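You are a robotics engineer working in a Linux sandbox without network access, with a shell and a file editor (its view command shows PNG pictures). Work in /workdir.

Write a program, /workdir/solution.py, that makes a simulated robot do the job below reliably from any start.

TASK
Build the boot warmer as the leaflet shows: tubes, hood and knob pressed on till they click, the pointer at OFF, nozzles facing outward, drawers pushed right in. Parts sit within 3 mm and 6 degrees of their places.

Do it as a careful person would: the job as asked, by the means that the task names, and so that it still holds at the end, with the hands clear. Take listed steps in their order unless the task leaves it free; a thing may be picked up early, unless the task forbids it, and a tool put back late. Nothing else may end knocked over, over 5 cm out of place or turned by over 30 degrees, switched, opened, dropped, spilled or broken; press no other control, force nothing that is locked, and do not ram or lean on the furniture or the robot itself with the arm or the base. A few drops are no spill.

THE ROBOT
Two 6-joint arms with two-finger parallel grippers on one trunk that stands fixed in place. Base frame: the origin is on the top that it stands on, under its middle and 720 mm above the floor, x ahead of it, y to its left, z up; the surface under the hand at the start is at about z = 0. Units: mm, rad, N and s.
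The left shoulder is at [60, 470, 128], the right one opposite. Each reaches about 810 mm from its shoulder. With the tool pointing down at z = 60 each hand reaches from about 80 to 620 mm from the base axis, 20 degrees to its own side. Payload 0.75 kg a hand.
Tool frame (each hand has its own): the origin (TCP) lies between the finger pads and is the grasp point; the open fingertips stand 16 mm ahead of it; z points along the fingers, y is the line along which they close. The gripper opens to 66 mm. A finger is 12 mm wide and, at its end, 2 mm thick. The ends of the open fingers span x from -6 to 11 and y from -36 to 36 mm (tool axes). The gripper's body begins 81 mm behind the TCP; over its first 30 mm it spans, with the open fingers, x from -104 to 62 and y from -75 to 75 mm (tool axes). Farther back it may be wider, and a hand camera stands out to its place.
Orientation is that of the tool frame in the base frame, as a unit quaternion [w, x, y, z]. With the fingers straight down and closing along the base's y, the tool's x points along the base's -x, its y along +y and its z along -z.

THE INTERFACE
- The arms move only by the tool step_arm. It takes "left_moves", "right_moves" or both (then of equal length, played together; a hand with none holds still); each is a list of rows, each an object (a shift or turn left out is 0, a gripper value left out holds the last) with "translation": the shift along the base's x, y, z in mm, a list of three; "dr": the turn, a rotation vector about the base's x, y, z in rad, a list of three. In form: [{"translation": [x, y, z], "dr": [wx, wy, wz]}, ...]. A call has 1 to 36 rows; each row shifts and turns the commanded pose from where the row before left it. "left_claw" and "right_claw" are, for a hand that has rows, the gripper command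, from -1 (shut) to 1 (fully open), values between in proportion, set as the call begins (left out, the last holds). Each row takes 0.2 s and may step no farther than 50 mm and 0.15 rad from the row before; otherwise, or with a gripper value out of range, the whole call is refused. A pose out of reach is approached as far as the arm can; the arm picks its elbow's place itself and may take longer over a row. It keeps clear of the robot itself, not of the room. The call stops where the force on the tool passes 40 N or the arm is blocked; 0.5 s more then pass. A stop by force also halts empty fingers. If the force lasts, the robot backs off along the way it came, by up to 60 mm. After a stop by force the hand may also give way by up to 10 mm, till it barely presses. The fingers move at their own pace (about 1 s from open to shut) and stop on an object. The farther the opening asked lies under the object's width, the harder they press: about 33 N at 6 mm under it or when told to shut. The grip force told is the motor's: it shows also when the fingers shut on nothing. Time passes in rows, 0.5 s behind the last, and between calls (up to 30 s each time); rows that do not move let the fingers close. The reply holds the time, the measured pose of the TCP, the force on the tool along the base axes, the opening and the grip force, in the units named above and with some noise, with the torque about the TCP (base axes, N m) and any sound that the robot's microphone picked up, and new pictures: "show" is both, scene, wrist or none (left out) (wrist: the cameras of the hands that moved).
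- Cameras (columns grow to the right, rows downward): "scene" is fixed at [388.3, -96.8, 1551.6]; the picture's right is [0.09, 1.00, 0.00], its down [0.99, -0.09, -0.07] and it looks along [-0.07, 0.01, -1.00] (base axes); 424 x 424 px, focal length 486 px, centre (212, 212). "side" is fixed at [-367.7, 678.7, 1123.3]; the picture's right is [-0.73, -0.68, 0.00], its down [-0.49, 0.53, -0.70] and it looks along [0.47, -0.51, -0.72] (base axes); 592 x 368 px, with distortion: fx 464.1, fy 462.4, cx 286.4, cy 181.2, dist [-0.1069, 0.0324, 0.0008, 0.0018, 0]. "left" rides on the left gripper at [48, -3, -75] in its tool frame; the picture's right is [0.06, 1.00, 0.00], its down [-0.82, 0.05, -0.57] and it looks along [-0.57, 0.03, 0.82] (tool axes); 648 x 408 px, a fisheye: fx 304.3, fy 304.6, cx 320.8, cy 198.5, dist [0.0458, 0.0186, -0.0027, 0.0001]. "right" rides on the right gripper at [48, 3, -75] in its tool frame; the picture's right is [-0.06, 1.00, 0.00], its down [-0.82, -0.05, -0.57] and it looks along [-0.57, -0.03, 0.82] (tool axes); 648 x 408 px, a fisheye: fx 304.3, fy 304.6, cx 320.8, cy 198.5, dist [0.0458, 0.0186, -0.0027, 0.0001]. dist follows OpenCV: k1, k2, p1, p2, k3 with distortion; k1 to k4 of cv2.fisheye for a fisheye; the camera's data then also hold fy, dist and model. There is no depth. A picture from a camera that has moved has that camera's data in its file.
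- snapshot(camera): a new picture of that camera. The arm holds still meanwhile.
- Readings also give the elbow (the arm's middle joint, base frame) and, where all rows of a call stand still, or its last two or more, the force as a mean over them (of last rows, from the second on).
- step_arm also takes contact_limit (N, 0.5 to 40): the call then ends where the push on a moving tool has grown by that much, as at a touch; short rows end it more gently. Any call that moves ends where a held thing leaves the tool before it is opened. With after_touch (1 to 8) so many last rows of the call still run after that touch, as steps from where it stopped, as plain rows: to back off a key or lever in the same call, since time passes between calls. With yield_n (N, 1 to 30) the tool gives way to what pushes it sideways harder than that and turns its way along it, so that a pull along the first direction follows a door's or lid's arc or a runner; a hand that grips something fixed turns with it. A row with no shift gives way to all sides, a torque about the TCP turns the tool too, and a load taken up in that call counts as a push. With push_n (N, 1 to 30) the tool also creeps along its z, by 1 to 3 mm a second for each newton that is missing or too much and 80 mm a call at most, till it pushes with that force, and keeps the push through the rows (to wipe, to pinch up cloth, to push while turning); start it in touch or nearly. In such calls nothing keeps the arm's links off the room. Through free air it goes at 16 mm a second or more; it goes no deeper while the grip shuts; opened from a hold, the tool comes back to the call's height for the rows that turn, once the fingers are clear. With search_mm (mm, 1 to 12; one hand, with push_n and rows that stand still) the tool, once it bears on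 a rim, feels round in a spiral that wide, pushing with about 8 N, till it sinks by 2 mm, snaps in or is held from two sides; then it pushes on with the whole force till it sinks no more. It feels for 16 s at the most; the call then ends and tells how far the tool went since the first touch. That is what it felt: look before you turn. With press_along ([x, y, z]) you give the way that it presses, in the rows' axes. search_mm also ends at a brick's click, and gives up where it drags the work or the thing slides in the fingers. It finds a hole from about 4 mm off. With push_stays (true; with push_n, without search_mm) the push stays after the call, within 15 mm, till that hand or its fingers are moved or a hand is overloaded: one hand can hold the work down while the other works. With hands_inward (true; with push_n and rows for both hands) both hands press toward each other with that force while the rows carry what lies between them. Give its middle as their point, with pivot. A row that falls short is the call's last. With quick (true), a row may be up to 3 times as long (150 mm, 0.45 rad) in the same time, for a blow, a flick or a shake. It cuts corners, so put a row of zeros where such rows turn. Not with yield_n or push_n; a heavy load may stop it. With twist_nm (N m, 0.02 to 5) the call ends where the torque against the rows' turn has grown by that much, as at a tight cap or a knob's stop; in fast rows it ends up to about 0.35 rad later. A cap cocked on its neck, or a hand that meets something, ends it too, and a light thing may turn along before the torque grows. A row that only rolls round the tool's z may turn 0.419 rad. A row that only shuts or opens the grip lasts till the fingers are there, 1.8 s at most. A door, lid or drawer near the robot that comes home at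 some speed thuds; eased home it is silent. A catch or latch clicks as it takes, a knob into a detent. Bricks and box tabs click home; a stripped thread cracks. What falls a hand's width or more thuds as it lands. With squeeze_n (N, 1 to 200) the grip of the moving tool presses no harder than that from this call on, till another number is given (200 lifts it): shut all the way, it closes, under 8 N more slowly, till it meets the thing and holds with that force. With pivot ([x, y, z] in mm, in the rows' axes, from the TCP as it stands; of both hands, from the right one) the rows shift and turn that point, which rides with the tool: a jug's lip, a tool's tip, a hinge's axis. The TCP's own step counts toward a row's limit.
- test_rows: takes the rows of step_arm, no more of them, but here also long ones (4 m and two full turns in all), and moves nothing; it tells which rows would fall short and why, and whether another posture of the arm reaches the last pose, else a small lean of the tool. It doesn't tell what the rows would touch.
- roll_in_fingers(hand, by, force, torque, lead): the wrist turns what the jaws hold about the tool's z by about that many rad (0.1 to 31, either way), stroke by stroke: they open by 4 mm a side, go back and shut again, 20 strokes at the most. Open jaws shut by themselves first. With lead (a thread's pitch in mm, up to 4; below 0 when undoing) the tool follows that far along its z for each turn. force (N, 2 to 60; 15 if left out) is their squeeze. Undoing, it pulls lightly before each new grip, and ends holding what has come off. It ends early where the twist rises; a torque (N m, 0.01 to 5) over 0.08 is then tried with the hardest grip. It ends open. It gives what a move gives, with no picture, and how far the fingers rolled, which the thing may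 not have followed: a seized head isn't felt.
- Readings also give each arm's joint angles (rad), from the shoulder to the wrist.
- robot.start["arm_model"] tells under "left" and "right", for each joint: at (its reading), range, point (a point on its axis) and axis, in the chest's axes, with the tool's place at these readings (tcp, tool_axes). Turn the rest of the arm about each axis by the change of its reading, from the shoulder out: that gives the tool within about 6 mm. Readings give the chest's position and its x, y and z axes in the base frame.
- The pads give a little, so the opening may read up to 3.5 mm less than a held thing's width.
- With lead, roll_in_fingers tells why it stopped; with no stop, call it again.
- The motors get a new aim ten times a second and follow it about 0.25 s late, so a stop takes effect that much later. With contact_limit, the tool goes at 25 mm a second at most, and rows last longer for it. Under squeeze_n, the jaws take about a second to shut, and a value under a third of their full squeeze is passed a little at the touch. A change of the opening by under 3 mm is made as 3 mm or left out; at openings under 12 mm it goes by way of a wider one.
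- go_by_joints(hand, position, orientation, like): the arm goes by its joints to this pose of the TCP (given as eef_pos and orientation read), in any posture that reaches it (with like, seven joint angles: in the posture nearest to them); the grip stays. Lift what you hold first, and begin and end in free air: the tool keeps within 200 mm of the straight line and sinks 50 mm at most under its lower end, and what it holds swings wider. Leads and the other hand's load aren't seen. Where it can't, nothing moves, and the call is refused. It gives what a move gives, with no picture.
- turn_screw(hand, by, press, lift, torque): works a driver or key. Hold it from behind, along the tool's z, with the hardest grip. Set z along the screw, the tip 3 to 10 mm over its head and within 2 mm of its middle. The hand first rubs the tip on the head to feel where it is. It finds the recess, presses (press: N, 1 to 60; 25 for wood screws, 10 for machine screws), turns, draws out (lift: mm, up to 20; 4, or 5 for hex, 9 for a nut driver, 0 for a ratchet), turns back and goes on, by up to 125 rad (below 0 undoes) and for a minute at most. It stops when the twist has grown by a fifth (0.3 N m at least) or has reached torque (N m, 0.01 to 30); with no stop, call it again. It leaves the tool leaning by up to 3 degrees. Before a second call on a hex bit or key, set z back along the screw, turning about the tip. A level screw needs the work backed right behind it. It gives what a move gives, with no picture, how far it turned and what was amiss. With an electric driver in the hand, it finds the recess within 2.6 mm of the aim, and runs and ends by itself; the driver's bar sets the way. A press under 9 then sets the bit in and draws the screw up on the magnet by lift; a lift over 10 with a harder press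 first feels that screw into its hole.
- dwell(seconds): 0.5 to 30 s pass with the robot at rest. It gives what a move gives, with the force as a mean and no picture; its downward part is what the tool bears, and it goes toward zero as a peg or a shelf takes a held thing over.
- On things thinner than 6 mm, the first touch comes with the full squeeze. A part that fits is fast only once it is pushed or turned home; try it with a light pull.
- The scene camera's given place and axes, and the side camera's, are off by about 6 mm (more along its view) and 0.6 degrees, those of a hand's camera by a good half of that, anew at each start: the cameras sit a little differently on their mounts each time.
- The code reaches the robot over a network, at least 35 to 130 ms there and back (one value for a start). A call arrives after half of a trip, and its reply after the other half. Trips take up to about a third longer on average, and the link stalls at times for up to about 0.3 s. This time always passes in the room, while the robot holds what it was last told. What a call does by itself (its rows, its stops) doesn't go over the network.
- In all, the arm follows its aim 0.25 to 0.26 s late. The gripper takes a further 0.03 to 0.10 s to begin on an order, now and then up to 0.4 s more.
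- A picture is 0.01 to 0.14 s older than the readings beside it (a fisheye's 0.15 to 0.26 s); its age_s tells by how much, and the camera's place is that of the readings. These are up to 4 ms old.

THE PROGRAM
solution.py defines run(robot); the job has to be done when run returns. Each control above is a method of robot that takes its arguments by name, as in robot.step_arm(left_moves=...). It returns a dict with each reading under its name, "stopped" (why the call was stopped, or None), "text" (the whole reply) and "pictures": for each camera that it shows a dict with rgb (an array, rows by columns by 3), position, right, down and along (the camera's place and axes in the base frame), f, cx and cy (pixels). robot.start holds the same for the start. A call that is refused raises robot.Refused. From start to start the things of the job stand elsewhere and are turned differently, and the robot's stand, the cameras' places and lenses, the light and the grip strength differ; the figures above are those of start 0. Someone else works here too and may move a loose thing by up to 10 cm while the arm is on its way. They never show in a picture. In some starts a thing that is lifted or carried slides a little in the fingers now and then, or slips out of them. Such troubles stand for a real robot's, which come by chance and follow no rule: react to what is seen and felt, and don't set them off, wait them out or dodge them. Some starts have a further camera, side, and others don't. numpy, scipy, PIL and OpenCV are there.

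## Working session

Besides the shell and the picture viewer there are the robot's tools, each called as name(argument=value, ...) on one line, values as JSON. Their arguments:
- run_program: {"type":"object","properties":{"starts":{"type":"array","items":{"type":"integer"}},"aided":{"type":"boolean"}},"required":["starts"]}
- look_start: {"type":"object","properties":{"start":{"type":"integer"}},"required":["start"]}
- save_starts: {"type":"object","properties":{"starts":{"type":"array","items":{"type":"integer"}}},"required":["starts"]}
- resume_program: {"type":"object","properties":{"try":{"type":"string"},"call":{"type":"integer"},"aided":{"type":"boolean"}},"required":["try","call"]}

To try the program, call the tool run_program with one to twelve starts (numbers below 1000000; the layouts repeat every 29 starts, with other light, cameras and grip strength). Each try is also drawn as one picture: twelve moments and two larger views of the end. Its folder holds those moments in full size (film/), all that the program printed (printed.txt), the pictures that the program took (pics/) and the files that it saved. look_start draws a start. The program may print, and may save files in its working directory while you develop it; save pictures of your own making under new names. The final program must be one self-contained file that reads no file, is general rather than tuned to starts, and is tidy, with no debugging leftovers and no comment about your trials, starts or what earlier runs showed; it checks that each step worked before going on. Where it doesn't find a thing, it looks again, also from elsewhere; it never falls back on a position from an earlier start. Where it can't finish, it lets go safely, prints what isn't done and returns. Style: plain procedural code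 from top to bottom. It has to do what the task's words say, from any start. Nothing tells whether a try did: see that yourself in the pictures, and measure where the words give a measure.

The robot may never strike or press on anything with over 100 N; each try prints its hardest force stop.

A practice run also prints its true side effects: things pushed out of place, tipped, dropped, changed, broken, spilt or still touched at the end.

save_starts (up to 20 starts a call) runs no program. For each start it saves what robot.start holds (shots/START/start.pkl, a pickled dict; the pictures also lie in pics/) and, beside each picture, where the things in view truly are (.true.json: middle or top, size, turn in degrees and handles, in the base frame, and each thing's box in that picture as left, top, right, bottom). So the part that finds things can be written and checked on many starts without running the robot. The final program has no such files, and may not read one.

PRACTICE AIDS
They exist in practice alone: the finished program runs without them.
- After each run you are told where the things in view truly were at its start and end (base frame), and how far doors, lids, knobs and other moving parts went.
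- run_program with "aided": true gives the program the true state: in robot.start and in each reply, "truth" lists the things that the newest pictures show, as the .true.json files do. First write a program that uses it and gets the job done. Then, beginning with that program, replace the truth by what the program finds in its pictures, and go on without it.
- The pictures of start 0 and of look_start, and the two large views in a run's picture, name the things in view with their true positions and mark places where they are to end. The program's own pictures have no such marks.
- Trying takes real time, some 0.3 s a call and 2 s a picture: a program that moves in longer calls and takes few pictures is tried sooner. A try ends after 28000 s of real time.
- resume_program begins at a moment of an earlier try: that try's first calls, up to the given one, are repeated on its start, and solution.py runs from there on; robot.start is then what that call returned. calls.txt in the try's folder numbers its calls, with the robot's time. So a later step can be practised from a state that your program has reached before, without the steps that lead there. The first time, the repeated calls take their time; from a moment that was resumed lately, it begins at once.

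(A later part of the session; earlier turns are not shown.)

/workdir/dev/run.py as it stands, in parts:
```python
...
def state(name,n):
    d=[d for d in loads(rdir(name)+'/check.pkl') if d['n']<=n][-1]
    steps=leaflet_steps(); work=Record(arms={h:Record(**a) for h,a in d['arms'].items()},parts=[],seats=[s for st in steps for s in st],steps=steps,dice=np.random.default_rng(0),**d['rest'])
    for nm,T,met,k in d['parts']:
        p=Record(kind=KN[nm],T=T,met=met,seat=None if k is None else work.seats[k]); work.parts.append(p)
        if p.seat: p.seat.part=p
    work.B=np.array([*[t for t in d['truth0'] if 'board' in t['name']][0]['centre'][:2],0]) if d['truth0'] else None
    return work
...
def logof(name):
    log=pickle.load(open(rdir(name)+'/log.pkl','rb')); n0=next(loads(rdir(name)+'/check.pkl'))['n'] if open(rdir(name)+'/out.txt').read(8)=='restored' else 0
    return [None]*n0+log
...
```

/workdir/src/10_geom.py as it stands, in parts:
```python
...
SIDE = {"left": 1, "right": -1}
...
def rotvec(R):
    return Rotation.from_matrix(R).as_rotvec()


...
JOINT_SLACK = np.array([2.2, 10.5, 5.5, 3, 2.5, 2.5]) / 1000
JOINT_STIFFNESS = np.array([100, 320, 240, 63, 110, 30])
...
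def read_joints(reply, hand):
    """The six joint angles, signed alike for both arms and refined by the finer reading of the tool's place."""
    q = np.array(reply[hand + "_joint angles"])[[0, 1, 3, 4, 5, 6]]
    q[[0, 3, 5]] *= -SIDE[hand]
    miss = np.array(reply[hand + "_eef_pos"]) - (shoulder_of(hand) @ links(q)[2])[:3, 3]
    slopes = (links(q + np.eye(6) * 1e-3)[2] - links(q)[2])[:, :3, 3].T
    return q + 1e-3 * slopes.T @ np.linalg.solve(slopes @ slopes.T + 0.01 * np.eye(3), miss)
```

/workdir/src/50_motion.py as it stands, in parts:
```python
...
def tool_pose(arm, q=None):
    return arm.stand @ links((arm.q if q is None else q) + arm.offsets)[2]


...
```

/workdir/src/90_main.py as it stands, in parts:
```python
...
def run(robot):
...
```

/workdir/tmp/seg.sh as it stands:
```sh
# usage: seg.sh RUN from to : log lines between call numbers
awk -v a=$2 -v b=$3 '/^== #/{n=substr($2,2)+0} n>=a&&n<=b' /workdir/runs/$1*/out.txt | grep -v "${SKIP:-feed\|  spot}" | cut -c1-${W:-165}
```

```bash
cd /workdir && cat src/30_vision.py src/60_calibrate.py; cat tmp/r1.py tmp/f5.py tmp/h2.py
```

```text
# ---------------------------------------------------------------- pictures

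BRIGHTNESS = {"black": 0, "dark": 1, "orange": 2, "red": 2, "blue": 2, "ring": 3, "wood": 3, "grey": 4, "white": 5}


def project(lens, points):
    """Pixels of points that are given in the camera's frame."""
    out = np.hypot(points[..., 0], points[..., 1]) + 1e-9
    if lens.get("model") == "fisheye":
        a, k = np.arctan2(out, points[..., 2]), [float(k) for k in lens["dist"]]
        b = a * a
        scale = a * (1 + b * (k[0] + b * (k[1] + b * (k[2] + b * k[3])))) / out
    else:
        scale = 1 / np.maximum(points[..., 2], 1e-3)
    return np.stack([lens["cx"] + lens["f"] * scale * points[..., 0],
                     lens["cy"] + lens.get("fy", lens["f"]) * scale * points[..., 1]], -1)


def rays(lens, pixels):
    """Directions, in a hand camera's frame, in which it sees these pixels."""
    x, y = (pixels[..., 0] - lens["cx"]) / lens["f"], (pixels[..., 1] - lens["cy"]) / lens["fy"]
    out, a = np.hypot(x, y) + 1e-12, np.linspace(0, 1.6, 800)
    a = np.interp(out, a * np.polyval([*lens["dist"][::-1], 1], a * a), a)
    return np.stack([np.sin(a) * x / out, np.sin(a) * y / out, np.cos(a)], -1)


def sample(image, pixels):
    flat = pixels.reshape(-1, 2).astype(np.float32)
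    padded = np.vstack([flat, np.zeros((1000 - len(flat) % 1000, 2), np.float32)]).reshape(-1, 1000, 2)
    values = cv2.remap(image, padded, None, cv2.INTER_LINEAR, borderMode=cv2.BORDER_REPLICATE)
    return values.reshape(-1, *image.shape[2:])[:len(flat)].reshape(pixels.shape[:-1] + image.shape[2:])


def ramp(value, low, high):
    return np.clip((value - low) / (high - low), 0, 1)


def given_camera(picture):
    return frame(picture["position"], np.array(picture["along"]), np.array(picture["down"]))


def in_picture(view, pixels, margin=3):
    rows, columns = view.colour.shape[:2]
    x, y = pixels[..., 0], pixels[..., 1]
    inside = (x > margin) & (y > margin) & (x < columns - 1 - margin) & (y < rows - 1 - margin)
    return inside & (np.hypot(x - view.lens["cx"], y - view.lens["cy"]) < 350)


def make_view(picture, camera):
    """A picture scaled to its white, with its lens and the camera's pose."""
    rgb = picture["rgb"].astype(np.float32)
    few = rgb[::4, ::4].reshape(-1, 3) + 1
    plain = few[(few.max(1) < 1.32 * few.min(1)) & (few.max(1) < 250) & (few.mean(1) > 0.7 * np.percentile(few.mean(1), 90))]
    cast = np.median(plain / plain.mean(1, keepdims=True), 0) if len(plain) > 200 else np.ones(3)
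    colour = (rgb / cast / np.clip(np.percentile(few.max(1), 90), 110, 235)).astype(np.float32)
    lens = {key: picture[key] for key in ("f", "fy", "cx", "cy", "dist", "model") if key in picture}
    return Record(colour=colour, lens=lens, camera=camera, covers=[])


def paint_match(paint, colours):
    """How well colours match a paint, from 0 to 1."""
    red, green, blue = np.moveaxis(colours, -1, 0) + 0.02
    top, low = np.maximum(np.maximum(red, green), blue), np.minimum(np.minimum(red, green), blue)
    if paint in ("orange", "red"):
        warm = ramp(green / red, 0.72, 0.6) * ramp(blue / red, 0.62, 0.5) * ramp(red, 0.12, 0.2)
        return warm * ramp((green - blue) / (np.abs(red - blue) + 1e-3), *((0.08, 0.16) if paint == "orange" else (0.18, 0.1)))
    if paint == "blue":
        return ramp(blue - 1.2 * red, 0.02, 0.09)
    if paint == "wood":
        return ramp(blue / red, 0.9, 0.82) * ramp(green / red, 0.62, 0.72) * ramp(top, 0.15, 0.25)
    if paint == "grey":
        return ramp(top, 0.2, 0.35) * ramp(low / top, 0.68, 0.8)
    if paint == "white":
        return ramp(top, 0.3, 0.45) * ramp(low / top, 0.62, 0.76)
    return ramp(0.8 * top - low, 0.08, 0) * ramp(top, *{"dark": (0.56, 0.4), "black": (0.7, 0.45), "ring": (0.15, 0.25)}[paint])


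def outline(model, T, view, spacing, covers=()):
    """Points along the edges of a shape at pose T that show in the view, spacing pixels apart."""
    to_camera = invert(view.camera) @ T
    eye = invert(to_camera)[:3, 3]
    front = (((eye - model.middles) * model.normals).sum(1) > 0)[model.sides]
    rim = front[:, 0] != front[:, 1]
    edges = np.flatnonzero(rim | (model.sharp | model.printed) & front[:, 0])
    a, b = unit(model.ends[edges, 0] - eye), unit(model.ends[edges, 1] - eye)
    run = np.r_[0, np.cumsum(norm(a - b))] * view.lens["f"]
    at = np.interp(np.arange(spacing / 2, run[-1], spacing), run, np.arange(len(run)))
    edges, share = edges[np.minimum(at.astype(int), len(edges) - 1)], at % 1
    along = model.ends[edges, 1] - model.ends[edges, 0]
    points = model.ends[edges, 0] + share[:, None] * along
    rim, sides = rim[edges], model.sides[edges]
    inner, outer = np.where(front[edges, :1], sides, sides[:, ::-1]).T
    away = np.where(rim[:, None], model.normals[inner] + model.normals[outer], points - model.middles[inner])
    along = unit(np.where((rim & ~model.sharp[edges])[:, None], np.cross(away, points - eye), along))
    across = unit(np.cross(along, points - eye))
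    across *= np.sign((across * away).sum(1))[:, None]
    pixels = project(view.lens, apply(to_camera, points))
    tangent = unit(project(view.lens, apply(to_camera, points + 0.1 * along)) - pixels)
    normal = tangent[:, ::-1] * [1, -1]
    normal *= np.sign(((project(view.lens, apply(to_camera, points + 0.1 * across)) - pixels) * normal).sum(1))[:, None]
    shown = in_picture(view, pixels) & (apply(to_camera, points)[:, 2] > 10)
    facing = (model.normals[np.array([inner, outer])] * unit(eye - points)).sum(-1)
    shown &= rim | np.where(model.sharp[edges], facing[0] > 0.05, facing.max(0) > 0.25)
    beside = across * (norm(points - eye) / view.lens["f"])[:, None]
    shown[shown] = ~hidden(model, eye, (points + 0.3 * beside * rim[:, None])[shown], 1.5)
    for cover, place in [*view.covers, *covers]:
        to_cover = invert(place) @ T
        probes = apply(to_cover, np.vstack([(points + 3 * beside)[shown], (points - 3 * beside)[shown]]))
        shown[shown] = ~hidden(cover, apply(to_cover, eye), probes, 2.5).reshape(2, -1).any(0)
    found = dict(points=points, pixels=pixels, normal=normal, tangent=tangent, rim=rim, edges=edges, share=share,
                 inner=model.paints[inner], outer=np.where(rim & (model.paints[outer] != "black"), "", model.paints[outer]))
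    return Record(**{key: value[shown] for key, value in found.items()})


def find_edges(view, line, reach):
    """For each outline point: how far out along its normal the matching edge lies, and how clear that edge is."""
    steps = np.arange(-reach - 2.5, reach + 2.6, 0.5)
    pixels = line.pixels[:, None] + steps[:, None] * line.normal[:, None]
    colour = sum(sample(view.colour, pixels + side * line.tangent[:, None]) for side in (-1, 0, 1)) / 3
    soft, colour = cv2.blur(colour, (3, 1)), colour ** 1.5
    change = colour[:, 6:-2] - colour[:, 2:-6] + 2 * (colour[:, 5:-3] - colour[:, 3:-5])
    strength = norm(change) / 3.5
    level = np.maximum(colour[:, 8:], colour[:, :-8]).max(2) + 0.08
    score = strength / (strength + 0.12 * level)
    for inner, outer in set(zip(line.inner, line.outer)):
        rows = (line.inner == inner) & (line.outer == outer)
        match = paint_match(inner, soft[rows])
        score[rows] *= 0.15 + 0.85 * match[:, :-8]
        if not outer:
            score[rows] *= 1 - (0.2 if inner in ("white", "grey", "wood") else 0.5) * match[:, 8:]
            if inner == "dark":
                score[rows] *= np.where(change[rows].sum(2) > 0, 1, 0.3)
        elif outer == inner:
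            score[rows] *= 0.7 * match[:, 8:]
        else:
            score[rows] *= change[rows].sum(2) * (BRIGHTNESS[outer] - BRIGHTNESS[inner]) > 0
    steps = steps[5:-5]
    low, middle, high = strength[:, :-2], strength[:, 1:-1], strength[:, 2:]
    score = score[:, 1:-1] * (middle >= low) * (middle > high) * in_picture(view, pixels[:, 5:-5], 1)
    best = np.arange(len(score)), (score * np.exp(-0.4 * (steps / reach) ** 2)).argmax(1)
    fine = 0.25 * (low[best] - high[best]) / np.minimum(low[best] - 2 * middle[best] + high[best], -1e-9)
    return steps[best[1]] + np.clip(fine, -0.25, 0.25), ramp(score[best], 0.1, 0.5)


def fit(model, T, views, spread, reaches=(6, 4, 2.5, 1.5), pivot=None, covers=(), spacing=3):
    """Moves a shape from pose T onto the edges in the views.

    spread tells how far it may turn about and shift along the axes of pivot, which is T unless given.
    The result holds the pose, the share of the edges that were met, how firmly they hold the pose, and the gain:
    the length of edges met beyond chance, by which poses can be compared.
    """
    pivot = T if pivot is None else pivot
    local, moved, prior = invert(pivot) @ T, np.zeros(6), np.diag(1 / np.square(spread))
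    firmness, quality, rims = np.zeros((6, 6)), np.zeros(0), np.zeros(0, bool)
    for reach in reaches:
        rows = []
        for view in views:
            line = outline(model, pivot @ twist(moved) @ local, view, spacing, covers)
            if not len(line.points):
                continue
            offset, clear = find_edges(view, line, reach)
            edge = line.pixels + offset[:, None] * line.normal
            camera = invert(pivot) @ view.camera
            ray = rays(view.lens, edge)
            plane = unit(np.cross(ray, rays(view.lens, edge + line.tangent))) @ camera[:3, :3].T
            plane *= view.lens["f"] / norm(apply(twist(moved) @ local, line.points) - camera[:3, 3])[:, None]
            rows.append((apply(local, line.points), plane, plane @ camera[:3, 3], clear, line.outer != line.inner))
        if not rows:
            break
        points, planes, heights, weights, rims = map(np.concatenate, zip(*rows))
        for scale in np.array([0.7, 0.4, 0.25, 0.2]) * reach + 0.2:
            turned = points @ rot(moved[:3]).T
            miss = ((turned + moved[3:]) * planes).sum(1) - heights
            slopes = np.hstack([np.cross(turned, planes), planes])
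            weighted = slopes.T * (weights / (1 + (miss / scale) ** 2) ** 2 * spacing / 3)
            firmness = weighted @ slopes
            step = -np.linalg.solve(firmness + prior, weighted @ miss + prior @ moved)
            moved = np.r_[rotvec(rot(step[:3]) @ rot(moved[:3])), moved[3:] + step[3:]]
        quality = weights * np.exp(-1.75 * (miss / reach) ** 2)
    return Record(T=pivot @ twist(moved) @ local, met=quality[rims].sum() / max(rims.sum(), 1), length=rims.sum() * spacing,
                  gain=(quality - np.where(rims, 0.25, 0.12)).sum() * spacing, firmness=firmness, moved=moved)


# ---------------------------------------------------------------- looking

def park(work, arm):
    rest = rest_posture(arm, np.clip(arm.q[5], -1.5, 1.5))
    if np.abs(arm.q - rest)[:3].max() > 0.15:
        travel(work, arm, rest)


def pose_view(arm, view):
    """Works out from the joints' readings where the camera and the fingers were when the picture was taken."""
    view.tool = tool_pose(arm, view.q)
    view.camera = view.tool @ arm.mount
    view.covers = [(FINGERS[side], view.tool @ pose(side * view.opening / 2 * Y)) for side in (1, -1)]
    return view


def look(arm, reply):
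    view = make_view(reply["pictures"][arm.hand], None)
    view.q, view.opening = arm.q, arm.opening
    return pose_view(arm, view)


def viewpoints(work, arm, spots, count, distances):
    """Postures from which the hand's camera sees the spots from many sides, in the order in which to visit them."""
    dice, n = work.dice, 2500
    tilts = about(2, dice.uniform(-np.pi, np.pi, n)) @ about(1, np.pi - dice.uniform(0, 0.95, n))
    cameras = tilts @ about(2, dice.uniform(-np.pi, np.pi, n)) @ about(0, -0.2)
    cameras[:, :3, 3] = spots[dice.integers(len(spots), size=n)] - tilts[:, :3, 2] * dice.uniform(*distances, (n, 1))
    tools = cameras @ invert(arm.mount)
    qs = solve(arm, tools)
    qs = qs[(strain(qs) < 0.4) & (tools[:, 2, 2] < -0.45) & (tools[:, 2, 3] > max(work.unseen_height, 80) + 30)][:250]
    fixed, loose, _ = gaps(work, arm, qs, arm.opening, part_cloud(work))
    qs = qs[np.minimum(fixed, loose.min(1)) > 25]
    cameras = tool_pose(arm, qs) @ arm.mount
    lines = spots - cameras[:, None, :3, 3]
    column, row = np.moveaxis(project(arm.lens, lines @ cameras[:, :3, :3]) - [arm.lens["cx"], arm.lens["cy"]], -1, 0)
    seen = (np.abs(column) < 270) & (row > -170) & (row < np.where(np.abs(column) < 70, 100, 20))
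    worth = seen * ramp(norm(lines), 1.5 * distances[1], 0.8 * distances[1])
    lines, chosen, fresh = unit(lines), [], np.ones(len(qs))
    for _ in range(min(count, len(qs))):
        best = (worth.sum(1) * (0.4 + fresh) * (fresh > 0)).argmax()
        worth *= 1 - seen[best] * (0.45 + 0.5 * ramp(norm(lines - lines[best]), 0.7, 0.15))
        fresh = np.minimum(fresh, norm(qs - qs[best]) / 2)
        chosen.append(qs[best])
    ordered = [arm.q]
    while chosen:
        ordered.append(chosen.pop(norm(np.array(chosen) - ordered[-1]).argmin()))
    return ordered[1:]


def tour(work, arm, spots, count, distances=(250, 380)):
    """Takes pictures of the spots from up to count places, and yields them one by one."""
    park(work, work.arms[OTHER[arm.hand]])
    for q in viewpoints(work, arm, spots, count, distances):
        try:
            yield look(arm, travel(work, arm, q, picture=True))
        except NoWay:
            continue


# ---------------------------------------------------------------- finding the board and calibrating the arms

def landmarks(with_board):
    """Pairs of points on the base and maybe the board; the first of each pair looks bluer and brighter than the second."""
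    def rim(half_x, half_y, z, n):
        corners = rectangle(half_x, half_y, z)
        return np.concatenate([np.linspace(a, b, n + 2)[1:-1] for a, b in zip(corners, np.roll(corners, 1, 0))])

    pairs = [[circle(radius, BASE_TOP, at, 8) for radius in (16.7, other)] for at in SOCKETS for other in (9, 24)]
    pairs += [[rim(80 + side, 130 + side, BASE_TOP, 6) for side in (width, -width)] for width in (4, 11)]
    pairs += [[rim(145 + side, 420 + side, BOARD_TOP, 8) for side in (width, -width)] for width in (5, 14) if with_board]
    return np.concatenate(pairs, 1)


def match_landmarks(view, pivot, turns, shifts, with_board=True):
    """Tries the board turned about pivot and shifted along its axes; gives the pose that matches best, and how well."""
    image = np.log(cv2.GaussianBlur(view.colour[..., 2], (0, 0), 1.2) + 0.05)
    points, best = apply(invert(pivot), landmarks(with_board).reshape(-1, 3)).astype(np.float32), np.eye(4)
    for scale in (1, 0.35, 0.15):
        axes = [np.arange(-reach, reach + 1e-6, step) * scale for reach, step in (*turns, *shifts)]
        tries = grid(*[axis if scale == 1 else axis[np.sort(np.argsort(np.abs(axis))[:7])] for axis in axes])
        moves = about(0, tries[:, 0]) @ about(1, tries[:, 1]) @ about(2, tries[:, 2])
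        moves[:, :3, 3] = tries[:, 3:]
        moves, scores = best @ moves, []
        for some in np.array_split((invert(view.camera) @ pivot @ moves).astype(np.float32), len(moves) // 500 + 1):
            bright, dim = np.split(sample(image, project(view.lens, apply(some, points))), 2, 1)
            scores.append(np.clip(bright - dim, -0.15, 0.4).mean(1))
        best = moves[np.concatenate(scores).argmax()]
    return pivot @ best @ invert(pivot), np.concatenate(scores).max()


def find_board(robot):
    """The board's pose in the robot's frame, roughly, from the fixed cameras."""
    for camera in ("scene", "side" if "side" in robot.start["pictures"] else "scene", "scene"):
        picture = robot.snapshot(camera=camera)["pictures"][camera]
        view = make_view(picture, invert(pose(350 * X)) @ given_camera(picture))
        T, match = match_landmarks(view, np.eye(4), [(0, 1), (0, 1), (0.45, 0.03)], [(200, 8), (240, 8), (0, 1)])
        if match > 0.14:
            return pose(350 * X) @ T
    raise Trouble("the work board is not to be seen")


def sight_fixture(view, roughly):
    """Measures from the board and the base where the camera was; roughly tells that it is known only to some degrees."""
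    T = np.eye(4)
    if roughly:
        T = match_landmarks(view, view.camera, [(0.21, 0.015), (0.21, 0.015), (0.16, 0.04)], [(0, 1), (0, 1), (30, 15)])[0]
    found = fit(FIXTURE, T, [view], [0.03] * 3 + [20] * 3, (8, 6, 4, 2.5, 1.5), pivot=view.camera, spacing=5)
    doubt = 9 * invert(found.firmness + 1e-6 * np.eye(6)) + np.diag(np.square([0.002] * 3 + [0.5] * 3))
    return Record(q=view.q, camera=invert(found.T) @ view.camera, met=found.met, weight=np.linalg.cholesky(invert(doubt)).T)


def adjust(arm, sightings):
    """Finds the joints' offsets, the camera's seat and the arm's stand that explain the sightings best."""
    spread = np.r_[[0.02] * 3, [0.06] * 3, [0.007] * 3, [3] * 3, 0.01, 0.01, 0.025, 25, 25, 10]
    qs = np.array([sighting.q for sighting in sightings])

    def misses(x):
        x = x * spread
        arm.offsets, arm.mount, arm.stand = x[:6], arm.given_mount @ twist(x[6:12]), arm.given_stand @ twist(x[12:])
        cameras = invert(tool_pose(arm, qs) @ arm.mount)
        return np.array([s.weight @ untwist(camera @ s.camera) for s, camera in zip(sightings, cameras)])

    x, trust = np.zeros(18), np.ones(len(sightings))
    for scale in (100, 30, 10, 5, 4, 3, 3):
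        miss = misses(x)
        slopes = np.array([((misses(x + 0.01 * d) - miss) * trust[:, None]).ravel() for d in np.eye(18)]) * 100
        x -= np.linalg.solve(slopes @ slopes.T + np.eye(18), slopes @ (miss * trust[:, None]).ravel() + x)
        trust = 1 / np.sqrt(1 + (norm(misses(x)) / scale) ** 2)
    return norm(misses(x))


def bench_spots(work, low, high):
    """Points of a grid on the free part of the bench."""
    spots = grid(np.arange(low[0], high[0], 30), np.arange(low[1], high[1], 30), [20.0])
    return spots[(room_gap(work, spots) > 0) & (np.abs(spots[:, 1]) < BENCH_END) & (support_gap(work, spots) > -10)]


def calibrate(work, arm):
    """Looks at the base and then all over the arm's half of the bench; returns the pictures."""
    sightings, views = [], []
    for attempt in range(3):
        for view in tour(work, arm, grid([-60, 0, 60], [-110, 0, 110], [BASE_TOP]), 6, (230, 330)):
            sighting = max(sight_fixture(view, True), sight_fixture(view, False), key=lambda sighting: sighting.met)
            views.append(view)
            if sighting.met > 0.4:
                sightings.append(sighting)
                misses = adjust(arm, sightings)
        if len(sightings) >= 4 and (misses < 6).sum() >= 4:
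            break
    else:
        raise Trouble(f"the {arm.hand} arm could not be calibrated")
    for view in tour(work, arm, bench_spots(work, *HALVES[arm.hand]), 10):
        sighting = sight_fixture(view, False)
        views.append(view)
        if sighting.met > 0.4:
            sightings.append(sighting)
            adjust(arm, sightings)
    return [pose_view(arm, view) for view in views]


def set_up(work):
    """Parks the arms and finds where they stand, seen from the board."""
    robot = work.robot
    for hand in SIDE:
        picture = robot.start["pictures"][hand]
        mount = invert(read_tool(robot.start, hand)) @ given_camera(picture)
        work.arms[hand] = Record(hand=hand, offsets=np.zeros(6), mount=mount, given_mount=mount, lead=np.zeros(6), held=None,
                                 lens=make_view(picture, None).lens)
    take_readings(work, robot.start)
    for arm in work.arms.values():
        rest = rest_posture(arm, 0)
        steer(work, arm, [np.r_[arm.q[0], rest[1:]], rest], opening=66)
    to_board = invert(find_board(robot))
    work.mast = to_board[:3, 3]
    for arm in work.arms.values():
        arm.stand = arm.given_stand = to_board @ shoulder_of(arm.hand)
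exec(open('/workdir/dev/run.py').read())
import re
def doubt(kind,grip,width,arm):
    view=Record(colour=np.zeros((408,648)),lens=arm.lens,camera=arm.mount,covers=[(FINGERS[s],pose(s*width/2*Y)) for s in (1,-1)])
    T=invert(grip); line=outline(kind.model,T,view,8); m=line.outer!=line.inner
    P=apply(T,line.points[m]); d=norm(P-arm.mount[:3,3])
    planes=unit(np.cross(rays(arm.lens,line.pixels[m]),rays(arm.lens,(line.pixels+line.tangent)[m])))@arm.mount[:3,:3].T
    S=np.hstack([np.cross(P-PINCH,planes),planes]); w=8/(d*0+30)/(0.3**2+(d/304)**2)*np.minimum(d/80,1)
    C=invert(S.T*w@S+np.diag(1/np.square([.08,.1,.08,3,1,3])))
    J=np.hstack([np.cross(np.eye(3),T[:3,3]-PINCH).T,np.eye(3)]); z=T[:3,2]
    return np.sqrt(np.trace(J@C@J.T)),np.sqrt(z@C[:3,:3]@z)/DEG,norm(apply(T,kind.few)-arm.mount[:3,3]).min(),m.sum()*8
rows=[]
for name in sys.argv[1:]:
    work=state(name,300)
    for seg in open(rdir(name)+'/out.txt').read().split('== #')[1:]:
        m=re.match(r'(\d+) t=\d+ (.*?) (left|right) cost \S+ grip (\d+)',seg)
        if not m: continue
        K=KN[m[2]]; g=int(m[4]); H=re.findall(r'held (\S+) .*err\[(.*?)\]',seg)
        if H: rows.append((m[2],doubt(K,K.grips[g],K.widths[g],work.arms[m[3]]),name[9:],m[1],g,min(float(h[0]) for h in H),max(norm(np.array(h[1].split(),float)) for h in H)))
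seen={}
for r in rows: seen.setdefault((r[0],r[4]),[]).append(r)
for k,rs in sorted(seen.items(),key=lambda kv:(kv[0][0],kv[1][0][1][0])):
    if k[0] in os.environ.get('K',k[0]): print(k[0][:6],k[1],'%.1f %.1f near %.0f len %d'%rs[0][1],'met',' '.join('%.2f'%r[5] for r in rs),'err',' '.join('%.1f'%r[6] for r in rs))
exec(open('/workdir/dev/run.py').read())
np.set_printoptions(precision=2)
def jac(arm,q):
    T=tool_pose(arm,q); S=tool_pose(arm,q+1e-4*np.eye(6))
    return np.array([np.r_[(s[:3,3]-T[:3,3])/1e-4,1000*rotvec(s[:3,:3]@T[:3,:3].T)/1e-4] for s in S])
rows=[]
for name in sys.argv[1:]:
    log=logof(name); work=state(name,300)
    for n in range(2,len(log)):
        nm,k,r=log[n-1]
        for h in SIDE:
            if nm=='step_arm' and h+'_claw' in k and len(k[h+'_moves'])==5 and log[n-2][2][h+'_grasp_force']>15:
                arm=work.arms[h]; p=log[n-2][2]; q0,q1=read_joints(p,h),read_joints(r,h); J=jac(arm,q0)
                w=np.r_[p[h+'_ft_force'],p[h+'_torque']]; tau=-J@w/1000
                T0,T1=tool_pose(arm,q0),tool_pose(arm,q1)
                print(name[9:],n,'open %.0f'%p[h+'_opening'],'M',w[3:],'lead',(tau/JOINT_STIFFNESS*1000).round(0),'dq',((q1-q0)*1000).round(0),'move',apply(invert(T0)@T1,PINCH).round(1)-PINCH)
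exec(open('/workdir/dev/run.py').read())
import re
# replays the in-hand sightings of logged legs; P=1 adds a slip before the second
def note(*a): pass
if os.environ.get('X'): exec(open(os.environ['X']).read())
dice=np.random.default_rng(0); pre=sys.argv[1]; P=int(os.environ.get('P',0)); E=[]; t0=time.process_time()
for name in sys.argv[2:]:
  log=logof(name); D=list(loads(rdir(name)+'/keep.pkl')); L=[re.match(r'(\d+) t=\d+ (.*?) (left|right) cost \S+ grip (\d+)',s) for s in open(rdir(name)+'/out.txt').read().split('== #')[1:]]; L=[m for m in L if m]
  for i,m in enumerate(L):
    a,b=int(m[1]),int(L[i+1][1]) if i+1<len(L) else 9999; K=KN[m[2]]; h=m[3]; g=min(int(m[4]),len(K.grips)-1)
    if pre!='all' and not any(p in m[2] for p in pre.split(',')): continue
    ds=[d for d in D if a<d['n']<=b and d['name']==m[2] and h in log[d['n']-1][2]['pictures']]; held=[d for d in ds if log[d['n']-1][2][h+'_grasp_force']>15][:2]
    if not held: continue
    work=state(name,a); arm=work.arms[h]; n0=next(n for n in range(a+1,b) if log[n-1][1].get(h+'_claw')==-1)
    T0=[d for d in ds if d['n']<n0][-1]['T']; tool=tool_pose(arm,read_joints(log[n0-2][2],h))
    p=Record(kind=K,in_hand=invert(tool)@T0,met_in_hand=0,pinched=apply(invert(T0)@tool,PINCH),width=5); arm.held=p; out=[]
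    for k,d in enumerate(held):
        v=viewof(name,work,log,d['n'])
        if P and k==1: p.in_hand=pose(PINCH)@twist(dice.normal(size=6)*[.01,.13,.01,3,.3,4.5]+dice.normal(size=6)*[.1,0,.1,0,1,0]*(K is NOZZLE))@pose(-PINCH)@p.in_hand
        sight_held(arm,v) if sight_held.__code__.co_argcount==2 else sight_held(work,arm,v)
        c=apply(p.T,K.middle)+work.B; t=min([t for t in d['truth'] if K.name.split()[-1] in t['name']],key=lambda t:norm(c-t['centre']),default=None)
        if not t: continue
        e=norm(c-t['centre']); dt=np.degrees(np.arccos(p.T[2,2]))-t['tilt']; dy=(np.degrees(np.arctan2(p.T[1,0],p.T[0,0]))-t['yaw']+90)%180-90 if K not in TUBES else 0
        E.append((e,abs(dt),abs(dy)))
        if e>3 or abs(dt)>4.5 or abs(dy)>3.5: print(name[9:],d['n'],m[2][:6],'g',g,k,'met %.2f err %.1f tilt %.0f yaw %.0f'%(p.met_in_hand,e,dt,dy),flush=True)
E=np.array(E); print(len(E),'mean',E.mean(0).round(2).tolist(),'cpu %.0f'%(time.process_time()-t0))
```

```bash
cd /workdir && cat dev/run.py; grep -ho "heard[^']*" runs/01[5-9]*/out.txt | sort | uniq -c | sort -rn | head -20; ls runs | tail -12; cp -r src src_v2
```

```text
exec(open('/workdir/dev/lib.py').read())
exec(open('/workdir/dev/logged.py').read().split("class Logged")[0])
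def note(*a): print(*a)
def keep(*a): pass
def off(*a): return ''
def rdir(name): return glob.glob('/workdir/runs/%s*'%name)[0] if not os.path.isdir('/workdir/runs/'+name) else '/workdir/runs/'+name
def state(name,n):
    d=[d for d in loads(rdir(name)+'/check.pkl') if d['n']<=n][-1]
    steps=leaflet_steps(); work=Record(arms={h:Record(**a) for h,a in d['arms'].items()},parts=[],seats=[s for st in steps for s in st],steps=steps,dice=np.random.default_rng(0),**d['rest'])
    for nm,T,met,k in d['parts']:
        p=Record(kind=KN[nm],T=T,met=met,seat=None if k is None else work.seats[k]); work.parts.append(p)
        if p.seat: p.seat.part=p
    work.B=np.array([*[t for t in d['truth0'] if 'board' in t['name']][0]['centre'][:2],0]) if d['truth0'] else None
    return work
import json,functools
def logof(name):
    log=pickle.load(open(rdir(name)+'/log.pkl','rb')); n0=next(loads(rdir(name)+'/check.pkl'))['n'] if open(rdir(name)+'/out.txt').read(8)=='restored' else 0
    return [None]*n0+log
@functools.cache
def picsof(name):
    F=sorted(glob.glob(rdir(name)+'/pics/*_left.json')+glob.glob(rdir(name)+'/pics/*_right.json')); return F,np.array([[*j['position'],*j['along'],*j['down']] for j in map(json.load,map(open,F))])
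def viewof(name,work,log,n):
    r=log[n-1][2]; h=[h for h in SIDE if h in r['pictures']][0]; arm=work.arms[h]; p=r['pictures'][h]; F,P=picsof(name)
    p=dict(p,rgb=cv2.imread(F[norm(P-[*p['position'],*p['along'],*p['down']]).argmin()][:-4]+'png')[...,::-1]); arm.q=read_joints(r,h); arm.opening=r[h+'_opening']
    v=look(arm,dict(pictures={h:p})); v.truth=r.get('truth'); v.hand=h; return v
     48 heard: snap
      2 heard: pop
      1 heard: thud
015_start24
015_start8
015_start9
016_start11
017_start11
018_start11
019_start29
019_start30
019_start31
019_start32
019_start33
019_start34
```

```bash
cd /workdir && export OMP_NUM_THREADS=1 OPENBLAS_NUM_THREADS=1 && cat > tmp/f7.py <<'E'
exec(open('/workdir/dev/run.py').read())
np.set_printoptions(precision=2)
def jac(arm,q):
    T=tool_pose(arm,q); S=tool_pose(arm,q+1e-3*np.eye(6))
    return np.array([np.r_[(s[:3,3]-T[:3,3]),1000*rotvec(s[:3,:3]@T[:3,:3].T)] for s in S])
rows=[]
for name in sys.argv[1:]:
    log=logof(name); work=state(name,300); print(name, np.degrees(rotvec(work.arms['left'].stand[:3,:3])))
    for n in range(60,len(log)):
        nm,k,r=log[n-1]
        for h in SIDE:
            if nm=='step_arm' and h+'_moves' in k and k.get('show')=='wrist':
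                arm=work.arms[h]; q=read_joints(r,h); w=np.r_[r[h+'_ft_force'],r[h+'_torque']]
                rows.append(-jac(arm,q)@w/JOINT_STIFFNESS/JOINT_SLACK)
R=np.abs(rows); print(len(R)); print(np.percentile(R,[10,50,90,99],axis=0))
E
python3 tmp/f7.py 019_start30 019_start33 2>&1 | tail; python3 tmp/f5.py 019_start29 019_start31 | tail -32
```

```text
019_start30 [-0.24  0.28  0.83]
019_start33 [-0.03  0.38 -0.27]
274
[[0.12 0.04 0.19 0.06 0.14 0.05]
 [0.79 0.14 0.55 0.49 1.17 0.21]
 [2.56 0.3  1.18 1.24 4.23 0.57]
 [5.64 0.44 1.61 2.28 5.49 0.84]]
29 218 open 45 M [-0.15  0.01 -0.1 ] lead [-5.  3.  6.  6.  5.  1.] dq [-0. -1.  1.  0. -3.  3.] move [-0.1 -0.3 -0.1]
29 252 open 57 M [ 1.01 -0.07  0.59] lead [-12.  -6.  -6.  -6. -11.   0.] dq [ -4.  -1.  -0.  -2. -14.   0.] move [-0.9  4.  -1.5]
29 308 open 28 M [-0.19  0.04 -0.02] lead [-4.  4.  3. -1. -1.  1.] dq [-0. -1.  0.  1. -3. -2.] move [ 0.2 -0.7 -0.3]
29 343 open 31 M [-0.36  0.18  0.01] lead [ 4.  3.  3.  5. -3.  1.] dq [  0.  -2.   1.   0. -13.   0.] move [ 1.9 -1.3 -0.5]
29 376 open 28 M [-0.08  0.04  0.02] lead [-1.  1. -0.  1. -1.  1.] dq [-0. -0. -0. -0. -0.  0.] move [-0.2 -0.1 -0.3]
29 411 open 30 M [ 0.08 -0.15  0.09] lead [-0.  2.  2.  2.  1. -1.] dq [ 0.  0.  0. -0. -1.  5.] move [-0.1 -0.   0. ]
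29 446 open 30 M [ 0.04 -0.17  0.05] lead [ 4.  2.  3. -5.  1. -1.] dq [-0. -0.  1. -2.  4. -5.] move [-0.5 -1.   0. ]
29 480 open 30 M [ 0.03 -0.05  0.08] lead [-3.  0.  0.  1. -0. -0.] dq [-0.  0.  0.  0.  0.  1.] move [ 0.1 -0.1  0. ]
29 514 open 28 M [-0.11  0.03 -0.04] lead [-2. -3. -3. -1. -1. -1.] dq [ 0.  0. -1. -4. -6.  3.] move [ 0.7  1.5 -0.2]
29 546 open 28 M [-0.17  0.02 -0.03] lead [-1.  2.  3.  2.  4. -1.] dq [-0. -0. -0. -0.  4.  4.] move [-0.4  0.6 -0.1]
29 574 open 32 M [0.03 0.07 0.02] lead [-1. -1.  0. -1.  2. -1.] dq [-0. -0.  0.  0. -2. -5.] move [-0.1 -0.2 -0.1]
29 604 open 31 M [ 0.    0.03 -0.15] lead [-5.  3.  5.  6.  0. -2.] dq [ 0. -0.  0.  0.  0.  0.] move [ 0.  -0.2  0. ]
29 636 open 31 M [-0.07 -0.07  0.07] lead [-1.  2.  1.  1.  0.  1.] dq [-0. -0.  3. -3.  1.  3.] move [-0.4  1.1  0.6]
31 82 open 13 M [ 0.05 -0.2  -0.07] lead [ 2.  4.  1.  1. -2. -1.] dq [-3. -0. -0.  2.  2. -3.] move [ 0.6 -0.4 -0.4]
31 103 open 0 M [0.06 0.02 0.  ] lead [-3. -0.  1. -2.  2. -0.] dq [-0. -0.  1. -0. -0.  0.] move [ 0.1 -0.   0.1]
31 134 open 19 M [-0.06 -0.01  0.02] lead [ 1. -1. -1.  1.  1.  1.] dq [-0. -0. -0.  1. -0. -2.] move [ 0.  -0.2 -0.1]
31 179 open 13 M [ 0.16  0.01 -0.02] lead [-3.  1.  1. -3.  0. -1.] dq [-0. -1.  1. -2. -3.  3.] move [-0.4  0.  -0.1]
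31 212 open 19 M [-0.01  0.    0.  ] lead [-1.  3.  3. -1.  0.  0.] dq [-0.  0. -1. -0.  1.  0.] move [ 0.1  0.  -0.2]
31 246 open 19 M [-0.18 -0.1   0.  ] lead [-5.  2.  2. -2.  3. -1.] dq [-0. -1.  4. -0. -2.  0.] move [-0.5  0.2  0.7]
31 290 open 57 M [ 0.25 -0.03  0.19] lead [ 1. -1.  2. -2.  3.  1.] dq [-2. -1.  2. -0. -2.  0.] move [-0.8  0.6 -0.3]
31 323 open 28 M [-0.04  0.07  0.02] lead [ 3. -3. -3.  1. -3.  1.] dq [  3.  -1.  -0.  -4. -10.   0.] move [ 0.8 -2.  -0.5]
31 355 open 30 M [ 0.13 -0.08  0.01] lead [11. -1.  0. -3.  3.  1.] dq [ 1. -1.  1.  2. -0.  0.] move [ 0.2 -0.2  0. ]
31 385 open 28 M [0.21 0.33 0.03] lead [ 3.  2. -1.  3. -7.  3.] dq [  0.  -1.   1.  -0. -13.   0.] move [-1.3  2.1 -0.1]
31 421 open 30 M [ 0.09  0.03 -0.15] lead [-6. -4. -1. -1.  5. -1.] dq [ 2. -1.  0.  1.  2.  0.] move [ 0.2 -0.4 -0.4]
31 446 open 30 M [-0.04 -0.14  0.02] lead [ 1.  5.  4. -6. -2.  0.] dq [ -0.   0.   1.   7.   0. -10.] move [ 0.6 -0.1  0.1]
31 479 open 30 M [-0.05  0.11  0.02] lead [-2. -1. -0. -1.  2.  2.] dq [ 0. -1.  1. -3. -0.  7.] move [-0.4  0.1  0. ]
31 510 open 29 M [ 0.05 -0.07 -0.02] lead [-0.  1.  1.  0. -0. -1.] dq [-3. -0.  0.  1. -0. -1.] move [-0.8  0.6  0. ]
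31 545 open 28 M [ 0.1   0.14 -0.03] lead [ 3.  2.  0.  3. -3.  1.] dq [-3. -1. -0. -0. -0. -2.] move [-0.7 -1.6 -0.2]
31 581 open 28 M [0.01 0.04 0.11] lead [-5. -0.  3. -4.  1. -1.] dq [-13.  -1.   1.  -0.  -3.  -5.] move [ 1.2 -7.7 -4.4]
31 619 open 26 M [-0.18  0.   -0.07] lead [ 1.  2.  5. -3.  4.  0.] dq [ 19. -10.   2.  -4.   9.  14.] move [ 0.2 -8.2 -0.5]
31 728 open 24 M [ 0.03 -0.02 -0.19] lead [-6.  0.  3.  6.  3. -1.] dq [ 0. -1.  3. -1. -1.  0.] move [-0.1  0.2  0. ]
31 772 open 27 M [ 0.12 -0.09 -0.09] lead [-2.  4.  5. -7.  5. -1.] dq [-0. -1.  1.  0.  1. -1.] move [-0.2 -0.4 -0.2]
```

```bash
cd /workdir && sh tmp/seg.sh 019_start31 546 660 | cut -c1-190; cat tmp/k1.py
```

```text
== #548 t=1003 nozzle right cost 2.0 grip 289 from [ 137.6 -220.5   22.1] to seat [ 44.2  95.  219. ]
   seen 0.63 [-0.2  0.8 -0.1 -0.2  0.4  0.2] err[0.4 0.9 0.3] yaw -64/-62 tilt 64/64
   seen 0.62 [ 0.9 -0.1  0.5 -0.1  0.3 -0.1] err[0.3 1.2 0.2] yaw -63/-62 tilt 64/64
   at [ 0.2 -0.1 -0.2  0.7  0.5  1.4] [ 3.4  1.4 -1.8]
   shut 28.0 28.742665000000006 [1.4 1.  0.6]
   held 0.45 173 [-0.2 -0.9 -0.1 -0.2  0.6  0.3] open 28.0 err[-0.1  0.2 -0.2] yaw -61/-61 tilt 63/64
   held 0.25 -3 [ 0.1 -0.8  0.1 -0.3 -0.1  0.3] open 28.0 err[-0.6  0.2 -0.2] yaw 92/92 tilt 3/3
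   support 0.00 0 [0. 0. 0. 0. 0. 0.]
   held 0.23 -18 [ 0.1 -0.8  0.1 -0.2 -0.2  0.3] open 28.0 err[-1.  -0.7  0.1] yaw 90/90 tilt 1/1
   support 0.00 0 [0. 0. 0. 0. 0. 0.]
   mouth [0. 0.] [-0.2 -1.4 20.6] [2.8 2.6 0.4]
      eased [-0.9 -1.1  0.7] [1.5 3.7 0.8]
   support 0.22 198 [ 0.   0.  -0.  -1.1 -1.7 -2.9]
   placed nozzle 0.37 [ 0.9 -0.2 -0.7 -1.4  1.5 -0.1] err[-0.7 -1.  -0.3] yaw 89/90 tilt 1/0
   support 0.56 3735 [-0.1  0.   0.3 -0.7 -0.2 -0.3]
   placed nozzle 0.58 [-1.  -0.2 -1.1 -0.1 -0.2  0.6] err[-0.5  0.2  0.1] yaw 89/90 tilt 1/0
== #589 t=1086 nozzle left cost 14.2 grip 797 from [164.6 135.8  21.2] to flat [-213.1  175.3   23.9]
   seen 0.63 [-0.5 -0.1 -0.9  0.2 -0.   0.8] err[-0.2 -0.2  1. ] yaw -116/-116 tilt 115/115
   seen 0.56 [-0.2 -0.2 -0.   0.  -0.   0. ] err[-0.2 -0.3  1. ] yaw -116/-116 tilt 114/115
   at [-0.1  0.1 -0.1 -0.6 -0.   1.7] [ 3.  -2.6 -0.3]
   shut 26.2 28.742665000000006 [ 1.4 -0.5  0.3]
   held 0.51 302 [-2.9 -0.2  5.7 -0.9 -1.1 -0.2] open 26.2 err[-0.3 -0.4  1.4] yaw -121/-120 tilt 116/117
   held 0.49 257 [-0.1 -1.1  0.5  0.   0.1  0.3] open 26.2 err[-0.4 -0.1  0.7] yaw -107/-106 tilt 113/113
   held 0.54 304 [-0.2  0.1 -0.1  0.1  0.  -0.1] open 26.2 err[-0.5 -0.6  0.1] yaw -105/-104 tilt 114/114
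   mouth [0. 0.] [ 0.6 -1.3  5.8] [-1.  -2.8 -0.8]
   left 0.52 err[-0.5 -0.3  1. ] yaw -106/-105 tilt 114/115
== #622 t=1148 nozzle right cost 2.6 grip 427 from [-198.5  151.7   22. ] to seat [ 43.2 -95.7 219. ]
   seen 0.59 [ 0.5  0.6  0.  -0.5  1.1 -1.7] err[-1.   0.8 -0.7] yaw -105/-105 tilt 115/115
   seen 0.56 [-0.5 -0.3 -0.1  0.1 -0.8  0.6] err[-0.9 -0.  -0.1] yaw -105/-105 tilt 115/115
   at [-0.  -0.2  0.3  0.9 -0.1  0.4] [-1.  -3.5  1.3]
   shut 25.5 27.167939999999998 [-1.2 -4.2 -0.2]
   held 0.66 255 [ 0.8 -0.6  0.6 -0.5  1.4  1.3] open 25.5 err[-3.4 -1.5 -0.9] yaw -107/-112 tilt 114/113
   held 0.68 245 [-0.3 -0.9 -0.7 -0.6  0.1  0.3] open 25.5 err[ 2.6 -1.5 -3.1] yaw -87/-82 tilt 4/1
   support 0.93 54 [-0.  -0.  -0.   0.4 -0.4 -0.1]
   held 0.71 268 [ 0.3 -3.1  1.  -0.8 -0.3 -0.4] open 25.5 err[ 0.8 -2.3 -2.9] yaw -88/-86 tilt 2/3
   support 0.82 219 [-0.  -0.  -0.   0.4 -0.7  0.3]
   mouth [0. 0.] [-0.1  0.  19.3] [-0.1 -0.1 -2.7]
      press 12 [ 1.3 -0.  11.5] [ 1.3 -0.3 12.3] [ 1.2  0.1 -0.4]
      press 14 [ 1.1 -0.2 11.4] [-0.8 -0.1 13.8] [ 1.5  0.3 -0.2]
      press 16 [ 0.9 -0.8 10.7] [-2.1 -2.4 17.6] [ 1.7  1.2 -0.3]
      eased [ 0.6 -0.7 11.2] [ 0.2  0.3 -0.9]
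   held 0.74 269 [ 0.2  1.3 -0.3 -0.4  0.1  0.2] open 25.5 err[ 0.5 -1.9 -3.5] yaw -91/-89 tilt 1/5
   support 0.79 240 [-0.   0.  -0.   0.  -0.3  0.2]
   mouth [-1.5  0. ] [-0.1 -0.2 20. ] [-2.1 -1.4 -0.3]
      press 12 [ 2.5  0.4 11.4] [ 0.7  1.2 11.7] [ 1.7 -0.3 -0.1]
      press 14 [ 2.2  0.2 11.3] [-1.4 -1.9 17.1] [ 1.9 -0.1 -0.4]
      press 16 [ 1.6 -0.3 10.8] [-1.  -1.2 15. ] [ 1.9  0.3 -0.2]
      eased [ 1.  -0.4 11.1] [ 1.9  0.8 -1.5]
   held 0.74 270 [-0.2  1.1 -0.6 -0.4  0.2  0.1] open 25.2 err[ 0.8 -1.3 -3.2] yaw -91/-88 tilt 1/6
   support 0.78 219 [-0.  -0.  -0.   0.3 -0.6  0.2]
   mouth [1.5 0. ] [-1.9 -0.2 19.7] [ 1.6  1.  -1.9]
      press 12 [ 0.  -0.8 10.2] [ 0.5 -1.   9.3] [ 1.2  0.4 -0.3]
      press 14 [ 0.3 -0.8 10.1] [-2.3 -1.9 14.1] [ 1.6  0.8 -0.3]
      press 16 [ 0.3 -0.9 10.1] [-2.2 -2.8 14.9] [ 1.6  0.9 -0.3]
      eased [ 0.2 -1.  10.2] [2.6 1.7 1.5]
   held 0.77 286 [-0.4  0.4 -0.6 -0.1  0.1 -0. ] open 25.2 err[ 0.1 -1.7 -3.6] yaw -90/-88 tilt 1/5
   support 0.81 219 [-0.   0.  -0.   0.2 -0.5  0.4]
   mouth [ 0.  -1.5] [ 0.4  0.  21.1] [-2.9 -2.2 -0.3]
      press 12 [ 1.6  1.2 10.3] [-0.1 -0.4 10.6] [1.7 0.2 0.1]
      press 14 [ 1.5  0.4 10. ] [ 1.   1.2 14.4] [ 1.9  0.6 -0.2]
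      press 16 [ 1.5  0.1 10. ] [-0.7  0.3 16.1] [ 2.   0.7 -0.2]
      eased [ 1.  -0.7 10.3] [ 1.3  1.5 -1.1]
   held 0.75 268 [-0.4  0.5 -0.7 -0.4  0.2  0.2] open 25.2 err[ 0.6 -2.  -4.5] yaw -90/-88 tilt 1/6
   support 0.85 159 [-0.   0.  -0.   0.1 -0.2  0.1]
   mouth [0.  1.5] [ 0.5 -0.1 21.1] [-0.8  0.6 -0.3]
      press 12 [ 1.  -0.8  9.2] [-2.5 -1.2 13.5] [ 1.   0.1 -0.3]
      press 14 [ 0.8 -0.9  9.1] [ 0.1 -1.7 13. ] [ 1.1  0.2 -0.3]
      press 16 [ 0.7 -1.1  9. ] [ 0.1 -1.3 15.8] [ 1.1  0.2 -0.2]
      eased [-0.4 -1.6  9.2] [ 2.   0.3 -1.8]
!! TROUBLE #711 it does not go in
   held 0.77 288 [-1.3  0.6 -0.6 -0.5 -0.7  0.5] open 24.5 err[-1.8  0.6 -3.2] yaw 179/-179 tilt 3/7
   support 0.00 0 [0. 0. 0. 0. 0. 0.]
   held 0.77 289 [-0.2 -0.   0.  -0.   0.   0.1] open 24.5 err[-2.5  0.4 -3.6] yaw 180/-178 tilt 1/7
   support 0.00 0 [0. 0. 0. 0. 0. 0.]
   mouth [0. 0.] [-0.4 -0.1 20.3] [1.  5.6 0. ]
      press 12 [-1.8  1.5 10. ] [ 1.  -0.2  7.7] [ 1.  -1.5  0.7]
      press 14 [-4.6  5.3  8.2] [ 0.3  1.  12.5] [ 1.5 -1.6  1.3]
      press 16 [-9.6 10.6 -3.4] [-1.4  4.2  9.4] [ 1.3 -1.1  2.2]
      eased [-9.5 10.9 -3.6] [0.6 3.3 1. ]
   left 0.64 err[ 0.  -0.1 -0.3] yaw 177/177 tilt 14/13
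   support 0.50 4692 [ 0.1 -0.  -0.3  0.4  0.8  0.3]
   support 0.74 6696 [-0.   0.  -0.   0.3 -0.1 -0.3]
   again nozzle 0.69 27 [ 0.1 -0.2  0.3]
exec(open('/workdir/dev/run.py').read())
# usage: name kindprefix [from to] : crops of kept fits, raw and overlaid
name,kind=sys.argv[1:3]; lo,hi=(map(int,sys.argv[3:5]) if len(sys.argv)>3 else (0,9999)); log=logof(name); tiles=[]; crop=int(os.environ.get('CROP',330)); s=float(os.environ.get('S',2))
for d in loads(rdir(name)+'/keep.pkl'):
    if d['name'].startswith(kind) and lo<=d['n']<=hi and len(tiles)<int(os.environ.get('N',12)):
        work=state(name,d['n']); v=viewof(name,work,log,d['n']); m=KN[d['name']].model if d['name'] in KN else BASE if kind=='base' else BOARD
        at=apply(d['T'],KN[d['name']].middle) if d['name'] in KN else None
        if not os.environ.get('NORAW'): tiles.append(label(draw(v,[],s,crop,at),str(d['n'])))
        tiles.append(label(draw(v,[(m,d['T'])],s,crop,at),str(d['n'])))
sheet(tiles,int(os.environ.get('C',4)))
```

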